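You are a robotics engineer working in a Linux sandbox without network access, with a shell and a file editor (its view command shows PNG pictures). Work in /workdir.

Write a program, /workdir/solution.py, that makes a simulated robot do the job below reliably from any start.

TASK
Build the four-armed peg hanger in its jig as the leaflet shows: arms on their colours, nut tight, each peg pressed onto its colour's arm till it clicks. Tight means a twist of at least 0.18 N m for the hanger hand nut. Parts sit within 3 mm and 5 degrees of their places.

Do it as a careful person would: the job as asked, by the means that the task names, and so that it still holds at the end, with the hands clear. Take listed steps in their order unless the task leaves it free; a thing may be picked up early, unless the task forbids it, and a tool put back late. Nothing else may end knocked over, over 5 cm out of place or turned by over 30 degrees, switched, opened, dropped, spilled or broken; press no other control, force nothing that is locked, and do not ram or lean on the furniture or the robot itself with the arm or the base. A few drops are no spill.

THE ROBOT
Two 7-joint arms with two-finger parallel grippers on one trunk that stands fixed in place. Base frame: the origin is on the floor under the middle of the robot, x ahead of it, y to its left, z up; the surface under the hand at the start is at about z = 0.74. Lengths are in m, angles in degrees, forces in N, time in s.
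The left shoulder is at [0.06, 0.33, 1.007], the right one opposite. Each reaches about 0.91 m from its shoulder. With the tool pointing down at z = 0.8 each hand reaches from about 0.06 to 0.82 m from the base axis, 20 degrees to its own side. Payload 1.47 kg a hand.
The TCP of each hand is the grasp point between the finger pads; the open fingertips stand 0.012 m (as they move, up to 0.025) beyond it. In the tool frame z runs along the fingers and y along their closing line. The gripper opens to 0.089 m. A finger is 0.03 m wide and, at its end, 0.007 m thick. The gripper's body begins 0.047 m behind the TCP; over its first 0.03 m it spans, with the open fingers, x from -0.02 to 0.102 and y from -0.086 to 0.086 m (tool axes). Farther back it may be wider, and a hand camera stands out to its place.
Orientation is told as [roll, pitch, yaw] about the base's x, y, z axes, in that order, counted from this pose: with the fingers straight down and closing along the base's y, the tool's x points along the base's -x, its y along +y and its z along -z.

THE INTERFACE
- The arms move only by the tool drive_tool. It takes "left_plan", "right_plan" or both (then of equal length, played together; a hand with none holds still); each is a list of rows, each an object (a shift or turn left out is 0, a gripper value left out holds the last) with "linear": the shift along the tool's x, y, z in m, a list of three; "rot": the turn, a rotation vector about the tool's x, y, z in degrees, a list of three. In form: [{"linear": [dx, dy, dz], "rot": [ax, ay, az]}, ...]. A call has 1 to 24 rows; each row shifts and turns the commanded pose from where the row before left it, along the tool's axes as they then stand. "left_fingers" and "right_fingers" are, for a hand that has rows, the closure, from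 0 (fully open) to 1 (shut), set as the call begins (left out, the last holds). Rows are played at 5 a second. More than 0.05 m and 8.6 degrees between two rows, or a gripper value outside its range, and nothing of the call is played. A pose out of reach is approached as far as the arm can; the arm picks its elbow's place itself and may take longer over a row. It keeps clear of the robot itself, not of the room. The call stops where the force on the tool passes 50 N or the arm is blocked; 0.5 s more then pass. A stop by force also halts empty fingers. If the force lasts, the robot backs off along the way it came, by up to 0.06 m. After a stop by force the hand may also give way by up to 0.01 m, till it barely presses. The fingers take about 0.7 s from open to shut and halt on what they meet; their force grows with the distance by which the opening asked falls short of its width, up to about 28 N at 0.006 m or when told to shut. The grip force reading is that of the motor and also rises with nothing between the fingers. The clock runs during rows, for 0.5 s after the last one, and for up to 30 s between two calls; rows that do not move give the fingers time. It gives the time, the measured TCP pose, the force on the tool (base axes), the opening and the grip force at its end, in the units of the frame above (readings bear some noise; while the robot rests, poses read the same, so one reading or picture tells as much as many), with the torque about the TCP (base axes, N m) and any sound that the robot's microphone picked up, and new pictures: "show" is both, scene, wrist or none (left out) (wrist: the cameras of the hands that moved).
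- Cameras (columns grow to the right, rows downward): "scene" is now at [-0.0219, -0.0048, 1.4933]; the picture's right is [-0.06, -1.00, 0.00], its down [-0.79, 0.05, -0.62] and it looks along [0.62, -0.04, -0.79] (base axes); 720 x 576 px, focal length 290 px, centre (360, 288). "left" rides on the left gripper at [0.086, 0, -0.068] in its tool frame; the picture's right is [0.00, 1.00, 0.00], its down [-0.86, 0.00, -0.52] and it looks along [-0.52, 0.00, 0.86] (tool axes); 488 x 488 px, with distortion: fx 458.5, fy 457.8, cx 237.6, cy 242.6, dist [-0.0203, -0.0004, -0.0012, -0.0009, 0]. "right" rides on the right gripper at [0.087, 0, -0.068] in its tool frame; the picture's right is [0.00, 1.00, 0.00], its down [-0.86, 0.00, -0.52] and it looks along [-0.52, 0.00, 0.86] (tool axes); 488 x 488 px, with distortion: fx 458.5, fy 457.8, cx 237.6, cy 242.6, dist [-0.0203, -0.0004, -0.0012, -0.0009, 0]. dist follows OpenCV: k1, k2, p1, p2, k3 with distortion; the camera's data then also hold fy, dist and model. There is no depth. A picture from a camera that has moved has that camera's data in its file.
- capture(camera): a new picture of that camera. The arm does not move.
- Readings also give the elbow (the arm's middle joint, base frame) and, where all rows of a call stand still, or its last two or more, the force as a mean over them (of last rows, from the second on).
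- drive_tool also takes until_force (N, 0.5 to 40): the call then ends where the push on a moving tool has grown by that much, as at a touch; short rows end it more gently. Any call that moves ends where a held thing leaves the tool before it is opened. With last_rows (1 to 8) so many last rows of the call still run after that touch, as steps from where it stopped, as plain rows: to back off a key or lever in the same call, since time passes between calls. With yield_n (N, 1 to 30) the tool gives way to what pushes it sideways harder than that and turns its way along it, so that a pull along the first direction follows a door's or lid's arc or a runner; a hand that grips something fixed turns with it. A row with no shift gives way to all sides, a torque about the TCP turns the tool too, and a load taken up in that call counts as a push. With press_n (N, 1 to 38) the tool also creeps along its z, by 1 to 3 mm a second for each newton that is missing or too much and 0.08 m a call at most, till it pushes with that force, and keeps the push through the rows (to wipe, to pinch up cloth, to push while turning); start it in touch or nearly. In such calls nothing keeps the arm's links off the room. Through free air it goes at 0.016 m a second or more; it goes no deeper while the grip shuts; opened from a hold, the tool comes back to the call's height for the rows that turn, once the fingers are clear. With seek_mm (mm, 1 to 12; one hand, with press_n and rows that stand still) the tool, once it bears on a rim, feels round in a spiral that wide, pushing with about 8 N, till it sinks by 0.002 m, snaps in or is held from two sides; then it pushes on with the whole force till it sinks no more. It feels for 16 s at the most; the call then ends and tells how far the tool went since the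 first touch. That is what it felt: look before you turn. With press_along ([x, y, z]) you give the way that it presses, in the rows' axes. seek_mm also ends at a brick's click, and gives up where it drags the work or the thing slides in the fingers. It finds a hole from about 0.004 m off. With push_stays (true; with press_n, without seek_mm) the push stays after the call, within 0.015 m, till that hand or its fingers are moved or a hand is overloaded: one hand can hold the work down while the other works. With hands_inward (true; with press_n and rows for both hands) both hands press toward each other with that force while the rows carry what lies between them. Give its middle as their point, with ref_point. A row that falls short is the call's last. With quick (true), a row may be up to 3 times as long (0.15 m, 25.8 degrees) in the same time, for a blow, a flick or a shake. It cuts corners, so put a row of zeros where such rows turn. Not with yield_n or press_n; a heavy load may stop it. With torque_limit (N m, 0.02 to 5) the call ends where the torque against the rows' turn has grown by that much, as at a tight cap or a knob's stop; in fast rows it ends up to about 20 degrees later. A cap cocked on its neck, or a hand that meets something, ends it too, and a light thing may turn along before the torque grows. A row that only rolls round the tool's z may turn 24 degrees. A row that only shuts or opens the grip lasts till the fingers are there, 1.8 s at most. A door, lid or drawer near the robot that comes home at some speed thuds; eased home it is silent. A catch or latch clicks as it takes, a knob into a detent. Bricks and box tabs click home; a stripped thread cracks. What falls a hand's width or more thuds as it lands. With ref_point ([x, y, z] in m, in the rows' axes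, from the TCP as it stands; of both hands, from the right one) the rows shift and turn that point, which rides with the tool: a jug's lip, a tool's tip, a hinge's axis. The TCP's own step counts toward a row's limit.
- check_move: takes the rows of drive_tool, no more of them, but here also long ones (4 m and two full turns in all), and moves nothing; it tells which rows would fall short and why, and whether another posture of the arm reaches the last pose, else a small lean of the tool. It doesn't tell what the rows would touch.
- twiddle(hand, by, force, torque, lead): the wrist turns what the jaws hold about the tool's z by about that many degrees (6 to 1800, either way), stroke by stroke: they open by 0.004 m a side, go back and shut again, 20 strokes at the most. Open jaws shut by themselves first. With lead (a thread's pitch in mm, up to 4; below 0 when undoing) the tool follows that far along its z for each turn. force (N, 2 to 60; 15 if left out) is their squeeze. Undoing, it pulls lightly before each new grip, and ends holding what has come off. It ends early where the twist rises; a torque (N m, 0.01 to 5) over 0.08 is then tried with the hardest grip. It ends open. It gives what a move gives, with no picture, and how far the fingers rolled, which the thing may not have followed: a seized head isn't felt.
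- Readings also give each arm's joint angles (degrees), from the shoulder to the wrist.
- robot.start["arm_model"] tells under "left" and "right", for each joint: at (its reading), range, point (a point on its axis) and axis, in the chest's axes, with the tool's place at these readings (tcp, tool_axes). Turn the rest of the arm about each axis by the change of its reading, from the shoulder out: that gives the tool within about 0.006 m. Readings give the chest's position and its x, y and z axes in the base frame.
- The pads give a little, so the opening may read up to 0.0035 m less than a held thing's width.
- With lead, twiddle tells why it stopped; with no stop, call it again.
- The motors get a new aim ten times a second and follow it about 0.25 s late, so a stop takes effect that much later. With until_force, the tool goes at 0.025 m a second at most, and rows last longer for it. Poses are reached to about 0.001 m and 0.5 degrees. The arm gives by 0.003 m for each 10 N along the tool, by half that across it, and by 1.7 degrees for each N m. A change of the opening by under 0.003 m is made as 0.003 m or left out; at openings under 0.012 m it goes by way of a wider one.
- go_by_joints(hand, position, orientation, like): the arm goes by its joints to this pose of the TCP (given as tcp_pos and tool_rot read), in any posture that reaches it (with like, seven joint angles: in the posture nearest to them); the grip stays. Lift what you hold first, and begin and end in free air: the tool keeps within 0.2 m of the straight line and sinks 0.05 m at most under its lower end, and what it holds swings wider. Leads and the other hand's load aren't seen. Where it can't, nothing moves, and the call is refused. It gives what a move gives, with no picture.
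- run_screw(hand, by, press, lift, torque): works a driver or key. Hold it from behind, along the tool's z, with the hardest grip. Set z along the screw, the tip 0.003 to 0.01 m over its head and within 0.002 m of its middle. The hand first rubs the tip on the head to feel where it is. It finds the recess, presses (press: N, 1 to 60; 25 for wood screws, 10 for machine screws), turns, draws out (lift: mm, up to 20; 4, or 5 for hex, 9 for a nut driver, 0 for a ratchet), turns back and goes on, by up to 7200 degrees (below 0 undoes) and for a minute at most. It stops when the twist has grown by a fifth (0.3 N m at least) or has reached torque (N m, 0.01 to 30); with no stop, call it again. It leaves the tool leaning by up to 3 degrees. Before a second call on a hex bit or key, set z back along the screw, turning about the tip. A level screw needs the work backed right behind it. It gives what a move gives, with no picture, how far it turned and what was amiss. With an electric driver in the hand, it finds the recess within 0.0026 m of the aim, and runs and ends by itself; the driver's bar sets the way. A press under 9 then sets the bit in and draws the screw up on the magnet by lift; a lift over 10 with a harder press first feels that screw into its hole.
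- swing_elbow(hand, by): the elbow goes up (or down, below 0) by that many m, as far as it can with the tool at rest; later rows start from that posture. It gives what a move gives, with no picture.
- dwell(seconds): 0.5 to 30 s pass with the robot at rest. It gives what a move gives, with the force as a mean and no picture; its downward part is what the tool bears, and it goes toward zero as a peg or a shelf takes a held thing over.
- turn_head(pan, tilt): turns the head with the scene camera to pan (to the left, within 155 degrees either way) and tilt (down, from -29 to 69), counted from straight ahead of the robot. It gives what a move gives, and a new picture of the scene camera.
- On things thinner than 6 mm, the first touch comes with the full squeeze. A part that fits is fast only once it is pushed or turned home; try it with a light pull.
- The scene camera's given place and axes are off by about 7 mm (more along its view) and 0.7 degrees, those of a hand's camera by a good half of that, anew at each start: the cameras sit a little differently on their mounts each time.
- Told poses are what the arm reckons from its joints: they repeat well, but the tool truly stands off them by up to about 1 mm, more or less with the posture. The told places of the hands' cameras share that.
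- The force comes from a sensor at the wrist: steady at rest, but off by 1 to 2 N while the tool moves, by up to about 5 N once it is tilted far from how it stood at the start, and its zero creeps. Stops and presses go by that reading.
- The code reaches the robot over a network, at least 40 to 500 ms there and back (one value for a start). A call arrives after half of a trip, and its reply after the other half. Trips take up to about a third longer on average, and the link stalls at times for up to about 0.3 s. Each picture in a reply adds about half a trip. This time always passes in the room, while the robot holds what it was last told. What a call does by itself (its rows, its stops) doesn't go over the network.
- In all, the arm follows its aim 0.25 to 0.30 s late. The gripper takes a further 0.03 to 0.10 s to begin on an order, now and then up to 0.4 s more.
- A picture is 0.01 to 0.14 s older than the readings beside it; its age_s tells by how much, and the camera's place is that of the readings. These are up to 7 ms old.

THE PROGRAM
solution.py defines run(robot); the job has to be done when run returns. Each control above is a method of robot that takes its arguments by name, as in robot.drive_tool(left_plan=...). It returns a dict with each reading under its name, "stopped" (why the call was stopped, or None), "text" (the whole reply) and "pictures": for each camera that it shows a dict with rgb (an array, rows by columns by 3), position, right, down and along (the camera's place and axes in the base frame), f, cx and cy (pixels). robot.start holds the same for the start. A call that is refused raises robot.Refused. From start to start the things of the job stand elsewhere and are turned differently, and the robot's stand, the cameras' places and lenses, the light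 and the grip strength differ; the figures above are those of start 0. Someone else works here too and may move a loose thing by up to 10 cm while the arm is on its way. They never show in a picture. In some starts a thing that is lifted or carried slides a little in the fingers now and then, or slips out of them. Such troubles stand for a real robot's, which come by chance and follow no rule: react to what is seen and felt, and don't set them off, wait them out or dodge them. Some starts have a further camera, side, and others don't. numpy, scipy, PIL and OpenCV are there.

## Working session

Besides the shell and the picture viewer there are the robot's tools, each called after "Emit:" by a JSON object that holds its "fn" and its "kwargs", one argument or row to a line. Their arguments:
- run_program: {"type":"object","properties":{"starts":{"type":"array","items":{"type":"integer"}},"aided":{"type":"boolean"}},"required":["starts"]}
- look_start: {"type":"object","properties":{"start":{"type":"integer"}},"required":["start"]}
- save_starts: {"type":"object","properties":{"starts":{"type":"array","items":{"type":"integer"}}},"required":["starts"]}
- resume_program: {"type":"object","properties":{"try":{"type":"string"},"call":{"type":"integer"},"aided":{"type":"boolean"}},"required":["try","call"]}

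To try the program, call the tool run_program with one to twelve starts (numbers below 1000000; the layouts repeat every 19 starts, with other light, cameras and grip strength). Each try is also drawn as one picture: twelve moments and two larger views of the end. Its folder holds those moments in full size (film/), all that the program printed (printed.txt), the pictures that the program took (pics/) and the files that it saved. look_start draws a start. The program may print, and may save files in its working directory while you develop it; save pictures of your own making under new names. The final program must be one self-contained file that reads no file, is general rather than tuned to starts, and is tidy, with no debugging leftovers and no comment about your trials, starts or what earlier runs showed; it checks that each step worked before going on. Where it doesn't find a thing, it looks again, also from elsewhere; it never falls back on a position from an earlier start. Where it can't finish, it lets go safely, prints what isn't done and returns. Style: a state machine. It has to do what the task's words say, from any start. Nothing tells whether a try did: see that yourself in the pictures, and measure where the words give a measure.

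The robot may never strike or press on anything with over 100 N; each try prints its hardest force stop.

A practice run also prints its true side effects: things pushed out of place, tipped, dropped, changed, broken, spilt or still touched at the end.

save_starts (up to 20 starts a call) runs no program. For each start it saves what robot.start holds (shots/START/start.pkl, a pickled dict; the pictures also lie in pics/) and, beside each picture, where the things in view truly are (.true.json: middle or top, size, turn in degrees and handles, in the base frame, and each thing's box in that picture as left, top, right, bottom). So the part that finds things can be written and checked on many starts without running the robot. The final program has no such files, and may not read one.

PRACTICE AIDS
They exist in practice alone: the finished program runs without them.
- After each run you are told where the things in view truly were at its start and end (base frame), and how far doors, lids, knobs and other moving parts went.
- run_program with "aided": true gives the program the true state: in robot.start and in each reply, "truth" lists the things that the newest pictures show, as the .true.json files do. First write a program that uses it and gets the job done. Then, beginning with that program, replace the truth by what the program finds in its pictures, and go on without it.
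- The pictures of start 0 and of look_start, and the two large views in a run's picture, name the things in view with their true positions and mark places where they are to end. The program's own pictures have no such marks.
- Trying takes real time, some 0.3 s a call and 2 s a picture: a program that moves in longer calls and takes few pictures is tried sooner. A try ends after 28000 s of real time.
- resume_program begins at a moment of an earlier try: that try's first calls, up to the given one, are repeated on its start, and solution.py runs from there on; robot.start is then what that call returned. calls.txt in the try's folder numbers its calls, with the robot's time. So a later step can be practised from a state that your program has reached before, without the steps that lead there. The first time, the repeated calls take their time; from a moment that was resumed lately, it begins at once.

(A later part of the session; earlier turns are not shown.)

View /workdir/pics/over0.png

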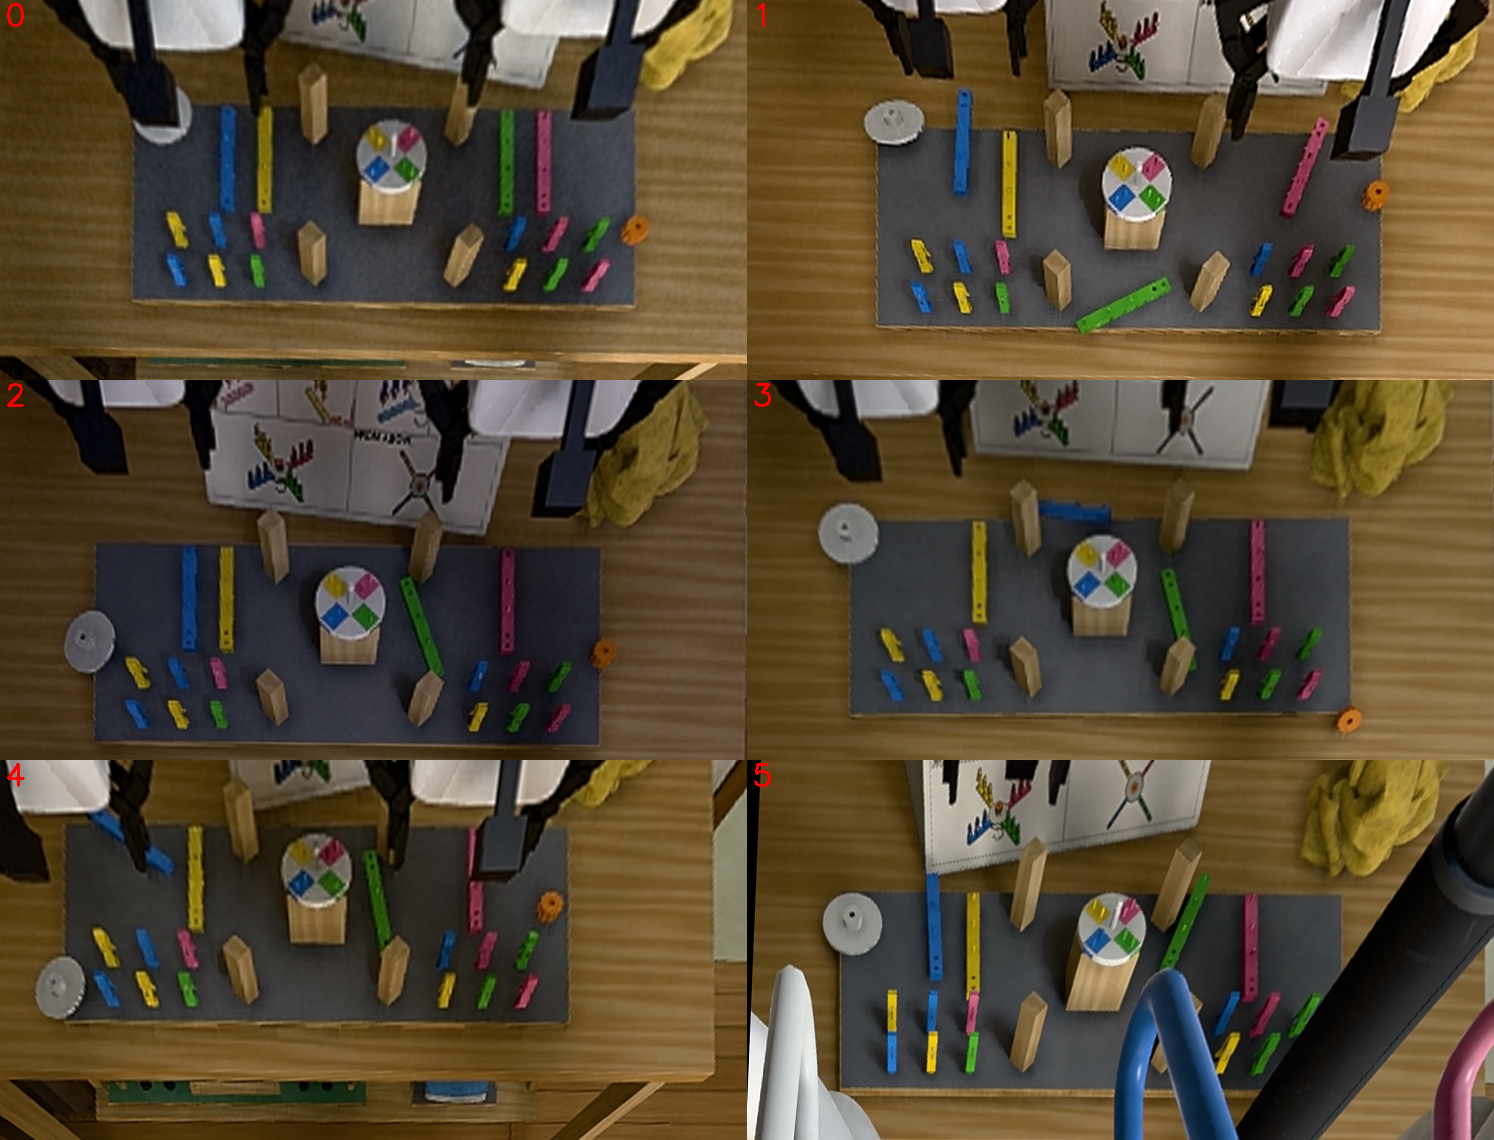

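View /workdir/pics/over1.png

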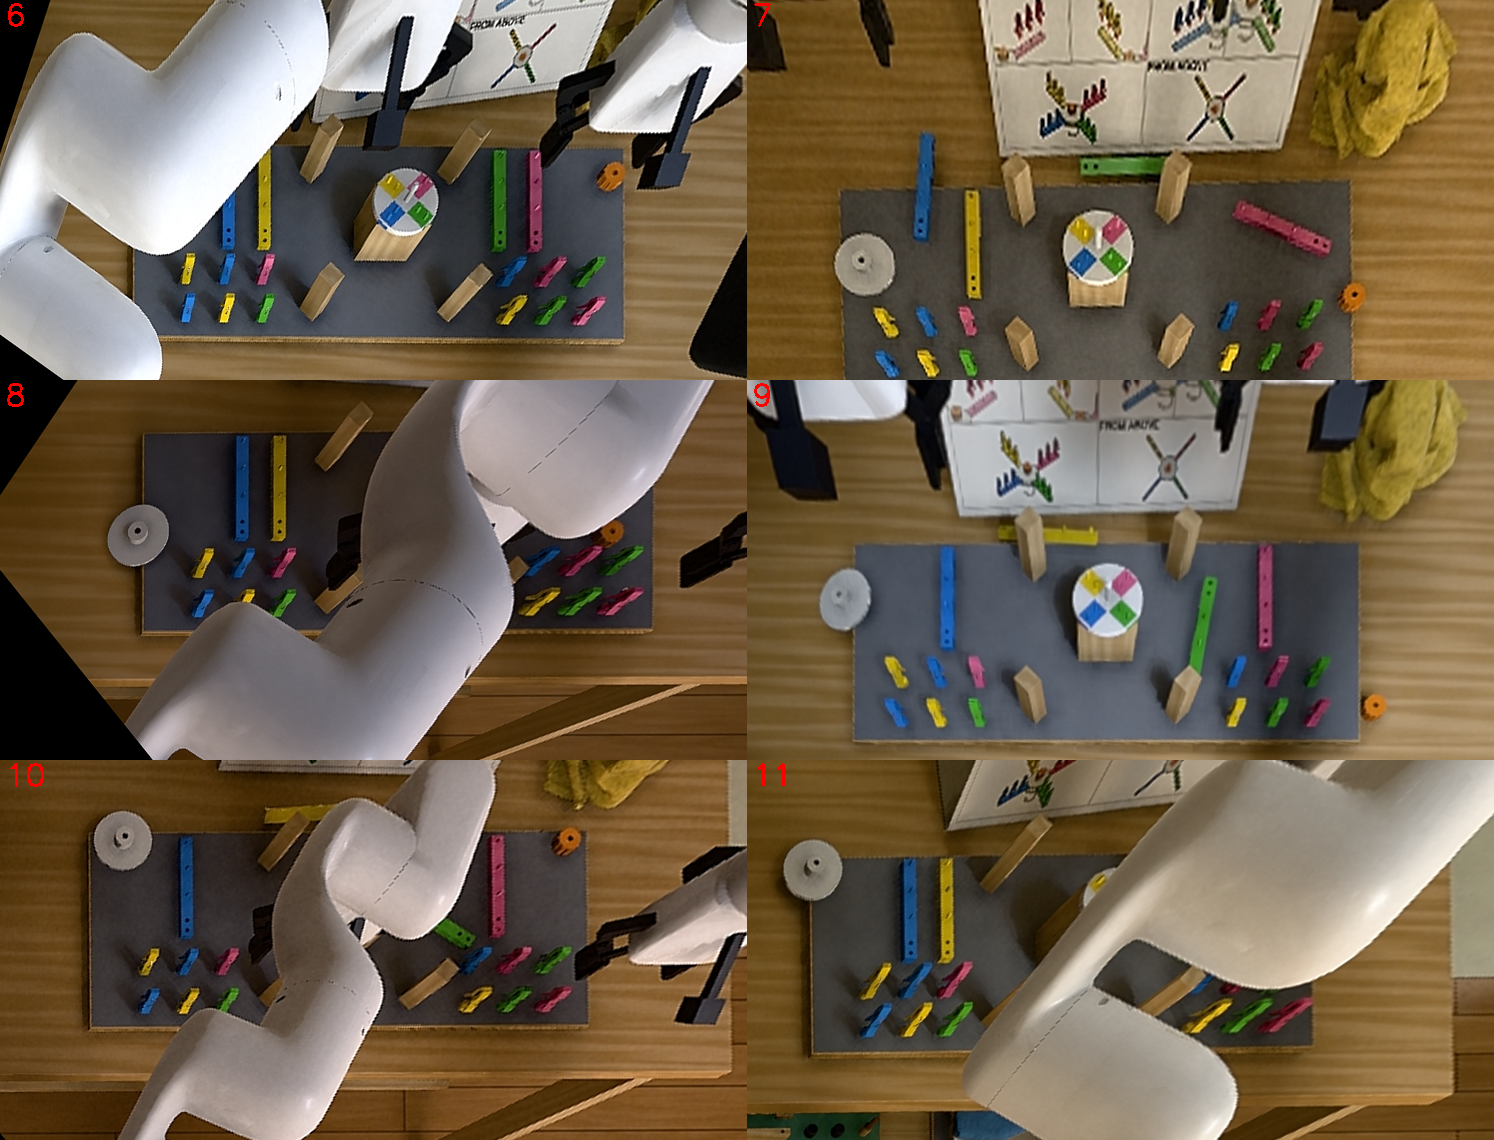

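View /workdir/pics/over2.png

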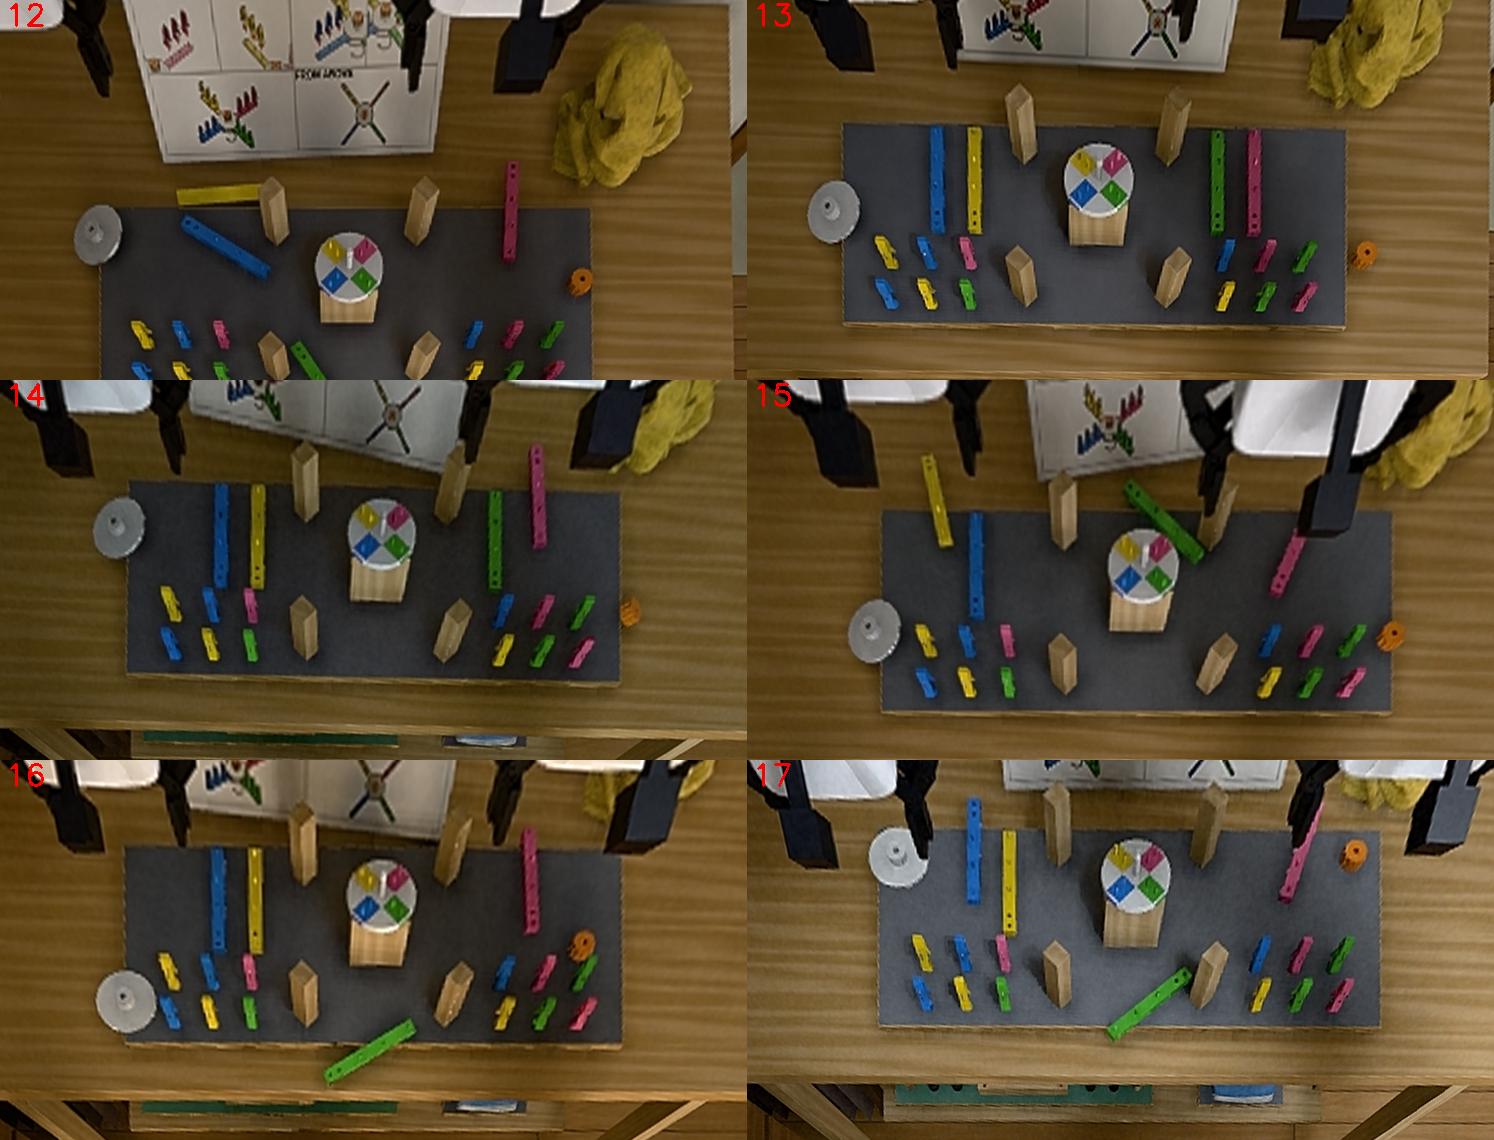

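```bash
cd /workdir; mkdir -p dev; cat > dev/base.py <<'E'
import numpy as np, cv2, pickle, time
from scipy.spatial.transform import Rotation as Rot
R0=np.diag([-1.,1.,-1.])
def rpy(r,p,y): return Rot.from_euler('xyz',[r,p,y],degrees=True).as_matrix()@R0
class B:
    def __init__(s,robot):
        s.r=robot; s.last=robot.start; s.shots=[]
    def pose(s,h):
        return np.array(s.last[h+'_tcp_pos']), rpy(*s.last[h+'_tool_rot'])
    def rows(s,h,p,R,step=0.045,ang=8.):
        p0,Ra=s.pose(h); p=np.array(p,float)
        rv=Rot.from_matrix(Ra.T@R).as_rotvec()
        n=int(max(1,np.ceil(np.linalg.norm(p-p0)/step),np.ceil(np.degrees(np.linalg.norm(rv))/ang)))
        out=[]
        for i in range(n):
            Ri=Ra@Rot.from_rotvec(rv*i/n).as_matrix()
            out.append({'linear':(Ri.T@(p-p0)/n).tolist(),'rot':np.degrees(rv/n).tolist()})
        return out
    def move(s,h,p,R,step=0.045,fingers=None,**kw):
        rows=s.rows(h,p,R,step)
        if fingers is not None: kw[h+'_fingers']=fingers
        for i in range(0,len(rows),24):
            s.last=s.r.drive_tool(**{h+'_plan':rows[i:i+24]},**kw)
        pp,RR=s.pose(h)
        print(h,'move',np.round(p,4),'err',np.round((pp-p)*1000,1),round(np.degrees(Rot.from_matrix(RR.T@R).magnitude()),2),s.last['stopped'],s.last[h+'_joint angles'],'F',s.last[h+'_force'],'t',s.last['t'])
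        return s.last
    def shot(s,h,tag):
        r=s.r.capture(camera=h); p=dict(r['pictures'][h]); p['tag']=tag; p['hand']=h
        p['tcp']=s.pose(h) if h in('left','right') else None
        p['width']=s.last.get(h+'_grip_width')
        s.shots.append(p); return p
    def look(s,h,target,dist,R,tag):
        # camera axis through target
        c=R@np.array([0.086,0,-0.068]); a=R@np.array([-0.52,0,0.855])
        s.move(h,np.array(target)-a*dist-c,R); return s.shot(h,tag)
    def save(s,name):
        pickle.dump(s.shots,open(name,'wb'))
E
cat > dev/e1.py <<'E'
def run(robot):
    b=B(robot)
    hub=np.array([0.566,-0.08,0.82])
    b.move('left',[0.35,0.35,1.1],rpy(0,0,0))
    b.look('right',[0.80,-0.1,0.92],0.36,rpy(0,-40,0),'leaflet')
    print(b.last['text'])
    b.look('right',[0.80,-0.02,0.95],0.22,rpy(0,-40,0),'leaflet')
    b.look('right',[0.80,-0.18,0.95],0.22,rpy(0,-40,0),'leaflet')
    b.look('right',hub,0.35,rpy(0,0,0),'hub')
    b.look('right',hub,0.20,rpy(0,0,0),'hub')
    b.look('right',hub,0.17,rpy(0,30,0),'hub')
    b.look('right',hub,0.20,rpy(0,0,60),'hub')
    b.look('right',hub,0.20,rpy(0,-30,0),'hub')
    b.look('right',[0.47,-0.3,0.79],0.19,rpy(0,0,0),'pegs')
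    b.look('right',[0.47,-0.3,0.79],0.19,rpy(0,0,80),'pegs')
    b.look('right',[0.47,-0.3,0.79],0.15,rpy(0,30,0),'pegs')
    b.look('right',[0.62,-0.29,0.76],0.22,rpy(0,0,0),'arms')
    b.look('right',[0.62,-0.29,0.76],0.22,rpy(0,0,80),'arms')
    b.look('right',[0.521,-0.452,0.76],0.18,rpy(0,0,0),'nut')
    b.look('left',[0.692,0.255,0.76],0.19,rpy(0,0,0),'plate')
    b.look('left',[0.692,0.255,0.76],0.19,rpy(0,-25,0),'plate')
    b.save('e1.pkl')
E
cat dev/base.py dev/e1.py > solution.py
```

```text
(no output)
```

Emit:
{"fn": "run_program", "kwargs": {
  "starts": [0]
}}

```text
start 0: the program ran to its end; ended at 48 s after 33 calls; force stops 0; side effects: none; picture: runs/003_start0/film.png
truly, at the start (base frame, m): pink hanger arm middle [0.621, -0.315, 0.762], turned 0.0 degrees; yellow hanger arm middle [0.621, 0.1, 0.762], turned 0.0 degrees; blue hanger arm middle [0.621, 0.155, 0.762], turned 0.0 degrees; green hanger arm middle [0.621, -0.26, 0.762], turned 0.0 degrees; hanger clamp plate middle [0.692, 0.255, 0.761], turned -116.0 degrees; hanger hand nut middle [0.521, -0.452, 0.762], turned 7.0 degrees; pink hanger peg middle [0.499, -0.323, 0.782], turned 0.0 degrees; pink hanger peg middle [0.499, 0.105, 0.782], turned 0.0 degrees; pink hanger peg middle [0.441, -0.381, 0.782], turned 0.0 degrees; yellow hanger peg middle [0.441, 0.163, 0.782], turned 0.0 degrees; yellow hanger peg middle [0.441, -0.265, 0.782], turned 0.0 degrees; yellow hanger peg middle [0.499, 0.221, 0.782], turned 0.0 degrees; blue hanger peg middle [0.499, 0.163, 0.782], turned 0.0 degrees; blue hanger peg middle [0.441, 0.221, 0.782], turned 0.0 degrees; blue hanger peg middle [0.499, -0.265, 0.782], turned 0.0 degrees; green hanger peg middle [0.441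, -0.323, 0.782], turned 0.0 degrees
truly, at the end (base frame, m): pink hanger arm middle [0.621, -0.315, 0.762], turned 0.0 degrees; yellow hanger arm middle [0.621, 0.1, 0.762], turned 0.0 degrees; blue hanger arm middle [0.621, 0.155, 0.762], turned 0.0 degrees; green hanger arm middle [0.621, -0.26, 0.762], turned 0.0 degrees; hanger clamp plate middle [0.692, 0.255, 0.761], turned -116.0 degrees; hanger hand nut middle [0.521, -0.452, 0.762], turned 7.0 degrees; pink hanger peg middle [0.499, -0.323, 0.782], turned 0.0 degrees; pink hanger peg middle [0.499, 0.105, 0.782], turned 0.0 degrees; pink hanger peg middle [0.441, -0.381, 0.782], turned 0.0 degrees; yellow hanger peg middle [0.441, 0.163, 0.782], turned 0.0 degrees; yellow hanger peg middle [0.441, -0.265, 0.782], turned 0.0 degrees; yellow hanger peg middle [0.499, 0.221, 0.782], turned 0.0 degrees; blue hanger peg middle [0.499, 0.163, 0.782], turned 0.0 degrees; blue hanger peg middle [0.441, 0.221, 0.782], turned 0.0 degrees; blue hanger peg middle [0.499, -0.265, 0.782], turned 0.0 degrees; green hanger peg middle [0.441, -0.323, 0.782], turned 0.0 degrees
0.05, 0.1, -0.04]
right_grip_width: 0.0887
right_grip_force: 0.1
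right_joint angles: [46.7, -6.0, -18.4, 125.2, -40.9, 30.3, -121.7]
right_elbow: [0.085, -0.328, 1.304]
right joints allow a turn about the tool's z of: [300.0, -50.0]
chest position: [-0.0001, -0.0, 1.0071]
chest axes: [[1.0, 0.0001, 0.0], [-0.0001, 1.0, 0.0], [0.0, 0.0, 1.0]]
head pan, tilt: [-3.4, 51.9]
right move [ 0.701  -0.02    1.0237] err [-0.2 -0.2  1.4] 0.19 None [41.4, 24.5, -14.8, 90.9, -24.3, 32.0, -133.1] F [1.1, 0.7, -0.3] t 7.8
right move [ 0.701  -0.18    1.0237] err [ 0.4  1.1 -1. ] 0.08 None [29.2, 12.9, -16.0, 109.1, -17.4, 20.5, -151.0] F [1.4, 0.5, -0.1] t 10.7
right move [ 0.47   -0.08    1.0512] err [ 0.  -1.8 -0.3] 0.46 None [35.7, 0.1, -4.5, 102.9, 0.0, 77.2, -149.2] F [0.2, -0.3, 0.0] t 14.0
right move [ 0.548 -0.08   0.923] err [0.1 0.  1.4] 0.14 None [35.5, 17.3, -9.5, 102.2, 3.2, 60.8, -155.0] F [-0.1, 0.2, 0.3] t 16.9
right move [ 0.6026 -0.08    0.8882] err [-3.5  0.   2.5] 2.22 None [21.8, 61.7, -4.4, 34.1, 13.7, 110.3, -159.3] F [-0.8, -0.5, -0.3] t 19.1
right move [ 0.557  -0.0956  0.923 ] err [ 0.1 -0.1  0.2] 0.2 None [-34.3, 69.3, 97.2, 97.0, -68.7, 94.2, -175.3] F [0.0, -0.2, -0.1] t 22.4
right move [ 0.4989 -0.08    0.9002] err [-0.8  0.1  0.1] 0.1 None [-49.2, 60.4, 99.1, 132.7, -92.9, 74.5, -89.5] F [0.5, 0.5, -0.1] t 25.5
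right move [ 0.4572 -0.3     0.8844] err [-0.9  0.8  0.8] 0.28 None [-81.3, 73.4, 105.6, 132.9, -67.3, 89.5, -126.3] F [-0.2, 0.0, 0.1] t 27.8
right move [ 0.4678 -0.3126  0.8844] err [-3.   2.6 -0.8] 25.9 None [-67.0, 108.8, 118.9, 129.6, -86.8, 124.2, -175.3] F [-0.1, 0.0, 0.4] t 31.5
right move [ 0.5071 -0.3     0.8382] err [ 0.5  0.8 -0.5] 0.5 None [-49.9, 92.8, 102.6, 92.2, -69.2, 124.0, -129.0] F [-0.7, -0.8, -0.4] t 34.3
right move [ 0.5916 -0.29    0.8801] err [-0.6 -0.8  0.1] 0.37 None [-54.7, 91.6, 108.5, 103.1, -86.9, 108.4, -131.2] F [0.1, -0.2, -0.2] t 36.4
right move [ 0.6151 -0.318   0.8801] err [-11.2  13.    0.3] 38.6 None [-54.5, 91.6, 108.6, 100.5, -88.0, 108.4, -175.3] F [0.0, -0.3, 0.1] t 39.0
right move [ 0.5134 -0.452   0.8459] err [-0.4  0.7  0.1] 0.52 None [-84.0, 99.5, 107.7, 120.3, -89.7, 109.6, -145.1] F [0.3, -0.5, -0.3] t 41.5
left move [0.6792 0.255  0.8544] err [-0.7 -0.7 -0.1] 0.22 None [151.6, -48.1, -129.2, 83.2, -38.7, 67.4, -151.8] F [0.3, -0.7, 0.6] t 45.4
left move [0.6405 0.255  0.8402] err [-0.3  1.9 -0.8] 0.18 None [141.0, -29.6, -133.3, 119.2, -59.6, 24.0, -128.6] F [0.8, -0.8, -1.0] t 47.5
```

```bash
cd /workdir; ls runs/003_start0 runs/003_start0/pics | head -60; head -30 runs/003_start0/printed.txt; cat runs/003_start0/calls.txt | head -8; cat > dev/mont.py <<'E'
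import sys,pickle,cv2,numpy as np
def mont(ims,cols,out,scale=1):
    ims=[cv2.resize(i,None,fx=scale,fy=scale,interpolation=cv2.INTER_CUBIC if scale>1 else cv2.INTER_AREA) if scale!=1 else i for i in ims]
    h=max(i.shape[0] for i in ims); w=max(i.shape[1] for i in ims)
    ims=[cv2.copyMakeBorder(i,0,h-i.shape[0],0,w-i.shape[1],0) for i in ims]
    while len(ims)%cols: ims.append(ims[0]*0)
    m=np.vstack([np.hstack(ims[i:i+cols]) for i in range(0,len(ims),cols)])
    cv2.imwrite(out,m[...,::-1])
if __name__=='__main__':
    sh=pickle.load(open(sys.argv[1],'rb')); idx=eval(sys.argv[2]); cols=int(sys.argv[3]); sc=float(sys.argv[4])
    ims=[]
    for i in idx:
        im=np.ascontiguousarray(sh[i]['rgb'][::-1,::-1]) if len(sys.argv)>5 else sh[i]['rgb'].copy()
        cv2.putText(im,f"{i} {sh[i]['tag']}",(3,14),0,0.5,(255,0,0),1); ims.append(im)
    mont(ims,cols,'pics/m.png',sc)
E
python3 dev/mont.py runs/003_start0/e1.pkl "[0,1,2]" 2 1.7 f
```

```text
runs/003_start0:
calls.txt
e1.pkl
film
film.png
pics
printed.txt
solution.py

runs/003_start0/pics:
000_left.json
000_left.png
000_right.json
000_right.png
000_scene.json
000_scene.png
003_right.json
003_right.png
006_right.json
006_right.png
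009_right.json
009_right.png
011_right.json
011_right.png
014_right.json
014_right.png
016_right.json
016_right.png
019_right.json
019_right.png
021_right.json
021_right.png
024_right.json
024_right.png
026_right.json
026_right.png
029_right.json
029_right.png
031_right.json
031_right.png
033_right.json
033_right.png
036_right.json
036_right.png
038_left.json
038_left.png
041_left.json
041_left.png
left move [0.35 0.35 1.1 ] err [ 0.7 -0.4  0.4] 0.0 None [50.8, -47.0, -32.7, 125.2, -23.4, 96.3, -155.5] F [0.0, -0.1, 0.0] t 2.8
right move [ 0.5683 -0.1     1.0386] err [-0.  -0.1 -0. ] 0.19 None [46.7, -6.0, -18.4, 125.2, -40.9, 30.3, -121.7] F [0.9, 0.4, -0.1] t 4.9
t: 4.9
left_tcp_pos: [0.3506, 0.3498, 1.1004]
left_tool_rot: [0.0, 0.0, 0.0]
left_force: [0.0, 0.0, 0.2]
left_wrist_torque: [0.0, 0.0, 0.0]
left_grip_width: 0.0887
left_grip_force: 0.0
left_joint angles: [50.8, -47.0, -32.7, 125.2, -23.4, 96.3, -155.5]
left_elbow: [-0.0339, 0.491, 1.239]
right_tcp_pos: [0.5683, -0.1001, 1.0386]
right_tool_rot: [0.1, -39.9, -0.2]
right_force: [0.9, 0.4, -0.1]
right_wrist_torque: [-0.05, 0.1, -0.04]
right_grip_width: 0.0887
right_grip_force: 0.1
right_joint angles: [46.7, -6.0, -18.4, 125.2, -40.9, 30.3, -121.7]
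right_elbow: [0.085, -0.328, 1.304]
right joints allow a turn about the tool's z of: [300.0, -50.0]
chest position: [-0.0001, -0.0, 1.0071]
chest axes: [[1.0, 0.0001, 0.0], [-0.0001, 1.0, 0.0], [0.0, 0.0, 1.0]]
head pan, tilt: [-3.4, 51.9]
right move [ 0.701  -0.02    1.0237] err [-0.2 -0.2  1.4] 0.19 None [41.4, 24.5, -14.8, 90.9, -24.3, 32.0, -133.1] F [1.1, 0.7, -0.3] t 7.8
right move [ 0.701  -0.18    1.0237] err [ 0.4  1.1 -1. ] 0.08 None [29.2, 12.9, -16.0, 109.1, -17.4, 20.5, -151.0] F [1.4, 0.5, -0.1] t 10.7
right move [ 0.47   -0.08    1.0512] err [ 0.  -1.8 -0.3] 0.46 None [35.7, 0.1, -4.5, 102.9, 0.0, 77.2, -149.2] F [0.2, -0.3, 0.0] t 14.0
right move [ 0.548 -0.08   0.923] err [0.1 0.  1.4] 0.14 None [35.5, 17.3, -9.5, 102.2, 3.2, 60.8, -155.0] F [-0.1, 0.2, 0.3] t 16.9
right move [ 0.6026 -0.08    0.8882] err [-3.5  0.   2.5] 2.22 None [21.8, 61.7, -4.4, 34.1, 13.7, 110.3, -159.3] F [-0.8, -0.5, -0.3] t 19.1
right move [ 0.557  -0.0956  0.923 ] err [ 0.1 -0.1  0.2] 0.2 None [-34.3, 69.3, 97.2, 97.0, -68.7, 94.2, -175.3] F [0.0, -0.2, -0.1] t 22.4
right move [ 0.4989 -0.08    0.9002] err [-0.8  0.1  0.1] 0.1 None [-49.2, 60.4, 99.1, 132.7, -92.9, 74.5, -89.5] F [0.5, 0.5, -0.1] t 25.5
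1 2.8 s drive_tool
2 4.9 s drive_tool
3 5.2 s capture
4 7.8 s drive_tool
5 8.1 s capture
6 10.7 s drive_tool
7 11.0 s capture
8 14.0 s drive_tool
```

View /workdir/pics/m.png

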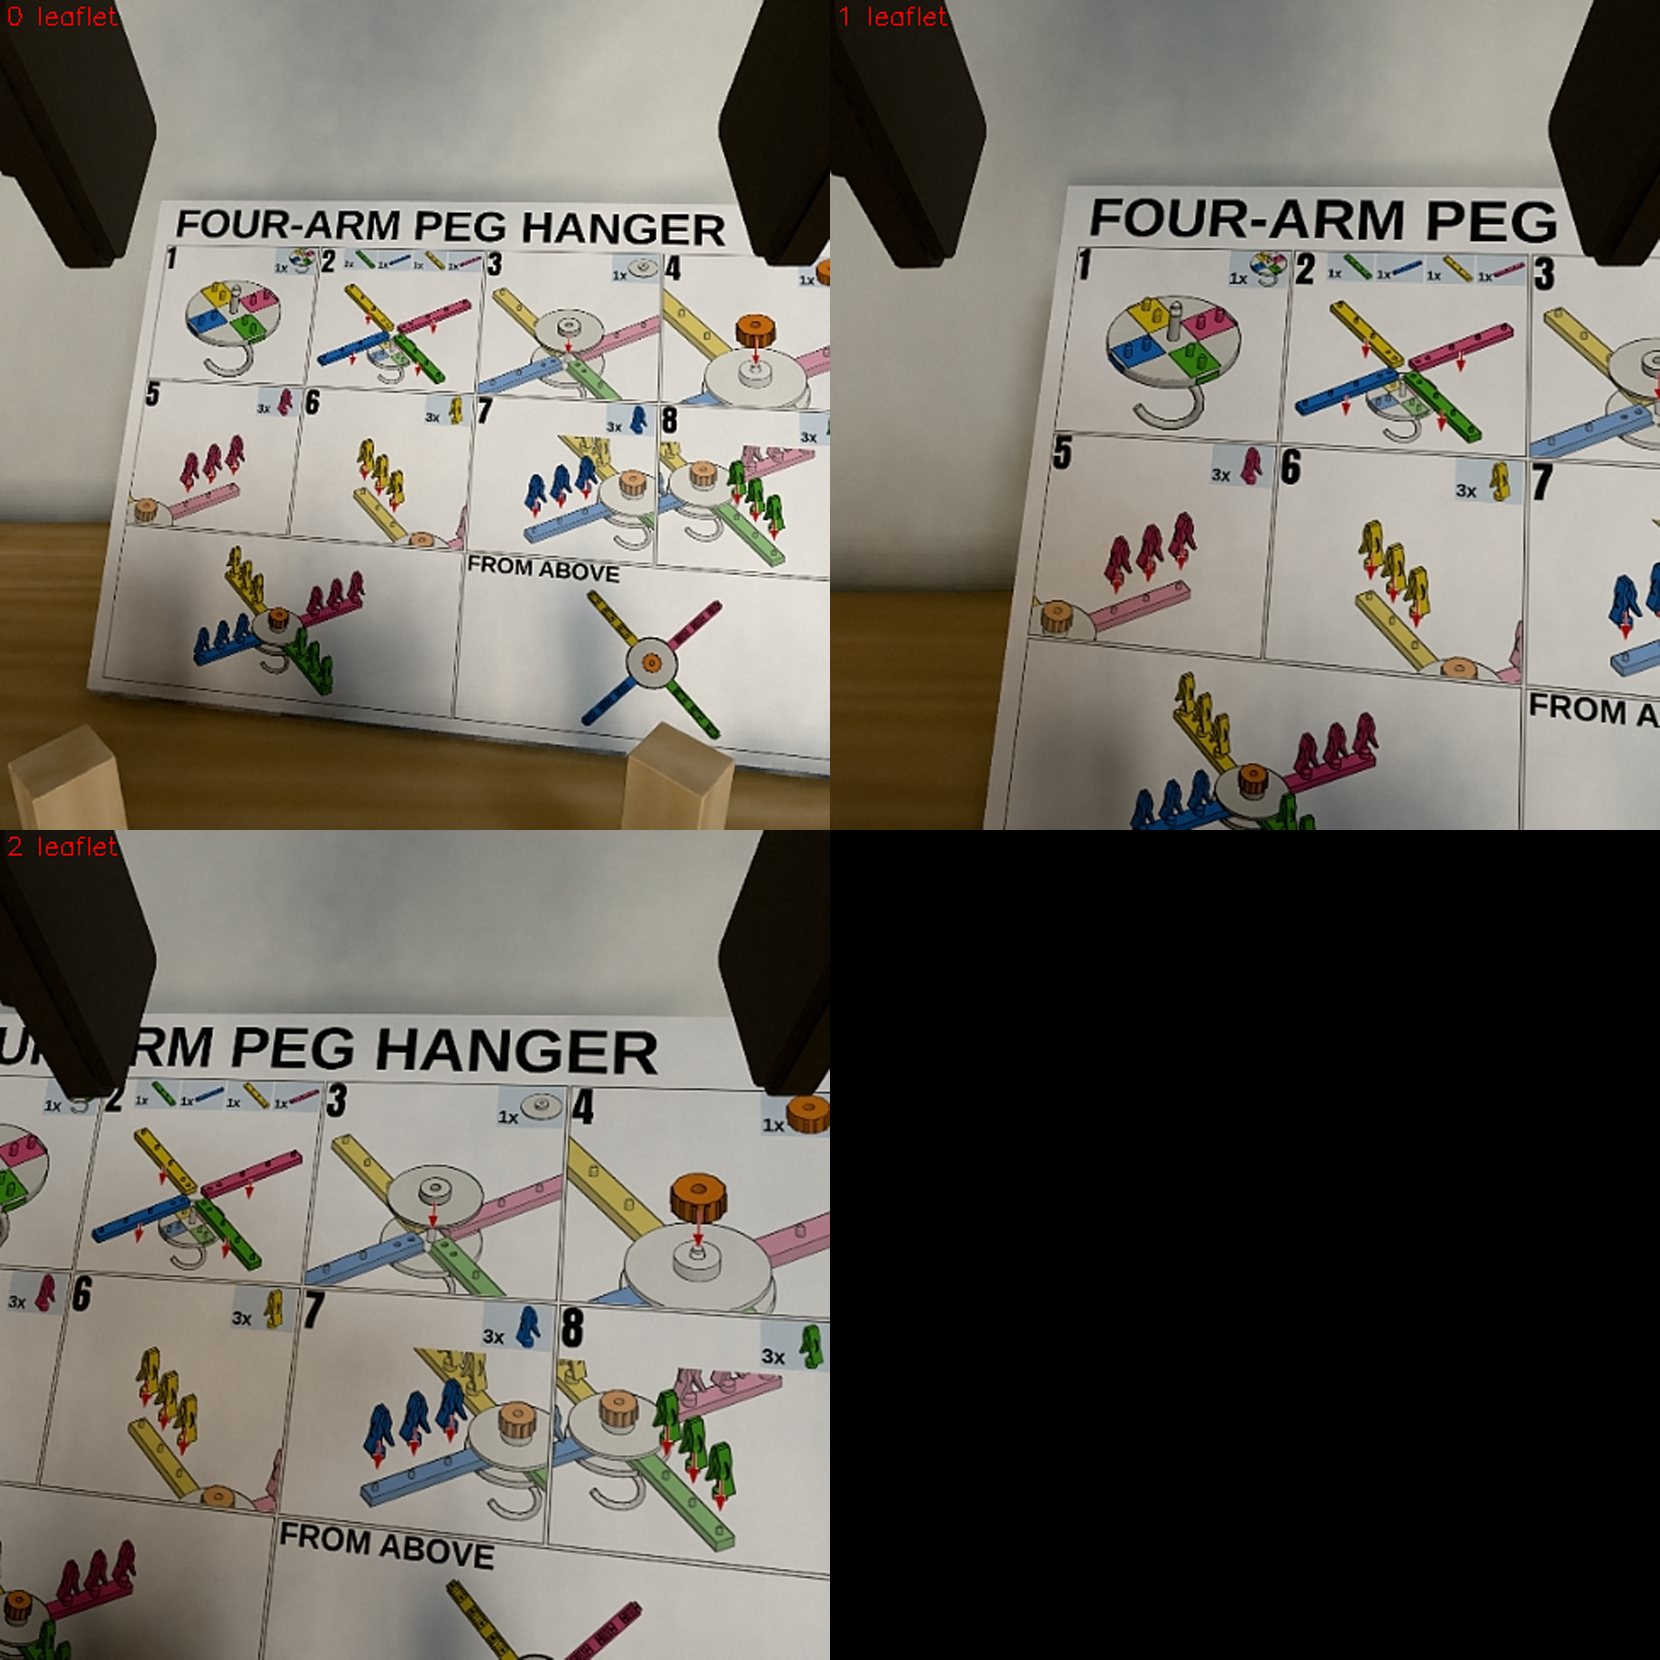

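```bash
cd /workdir; python3 dev/mont.py runs/003_start0/e1.pkl "[3,4,5,6,7,8]" 3 1.3 f; cp pics/m.png pics/m1.png;  python3 dev/mont.py runs/003_start0/e1.pkl "[9,10,11,12,13,15]" 3 1.3 f
```

```text
(no output)
```

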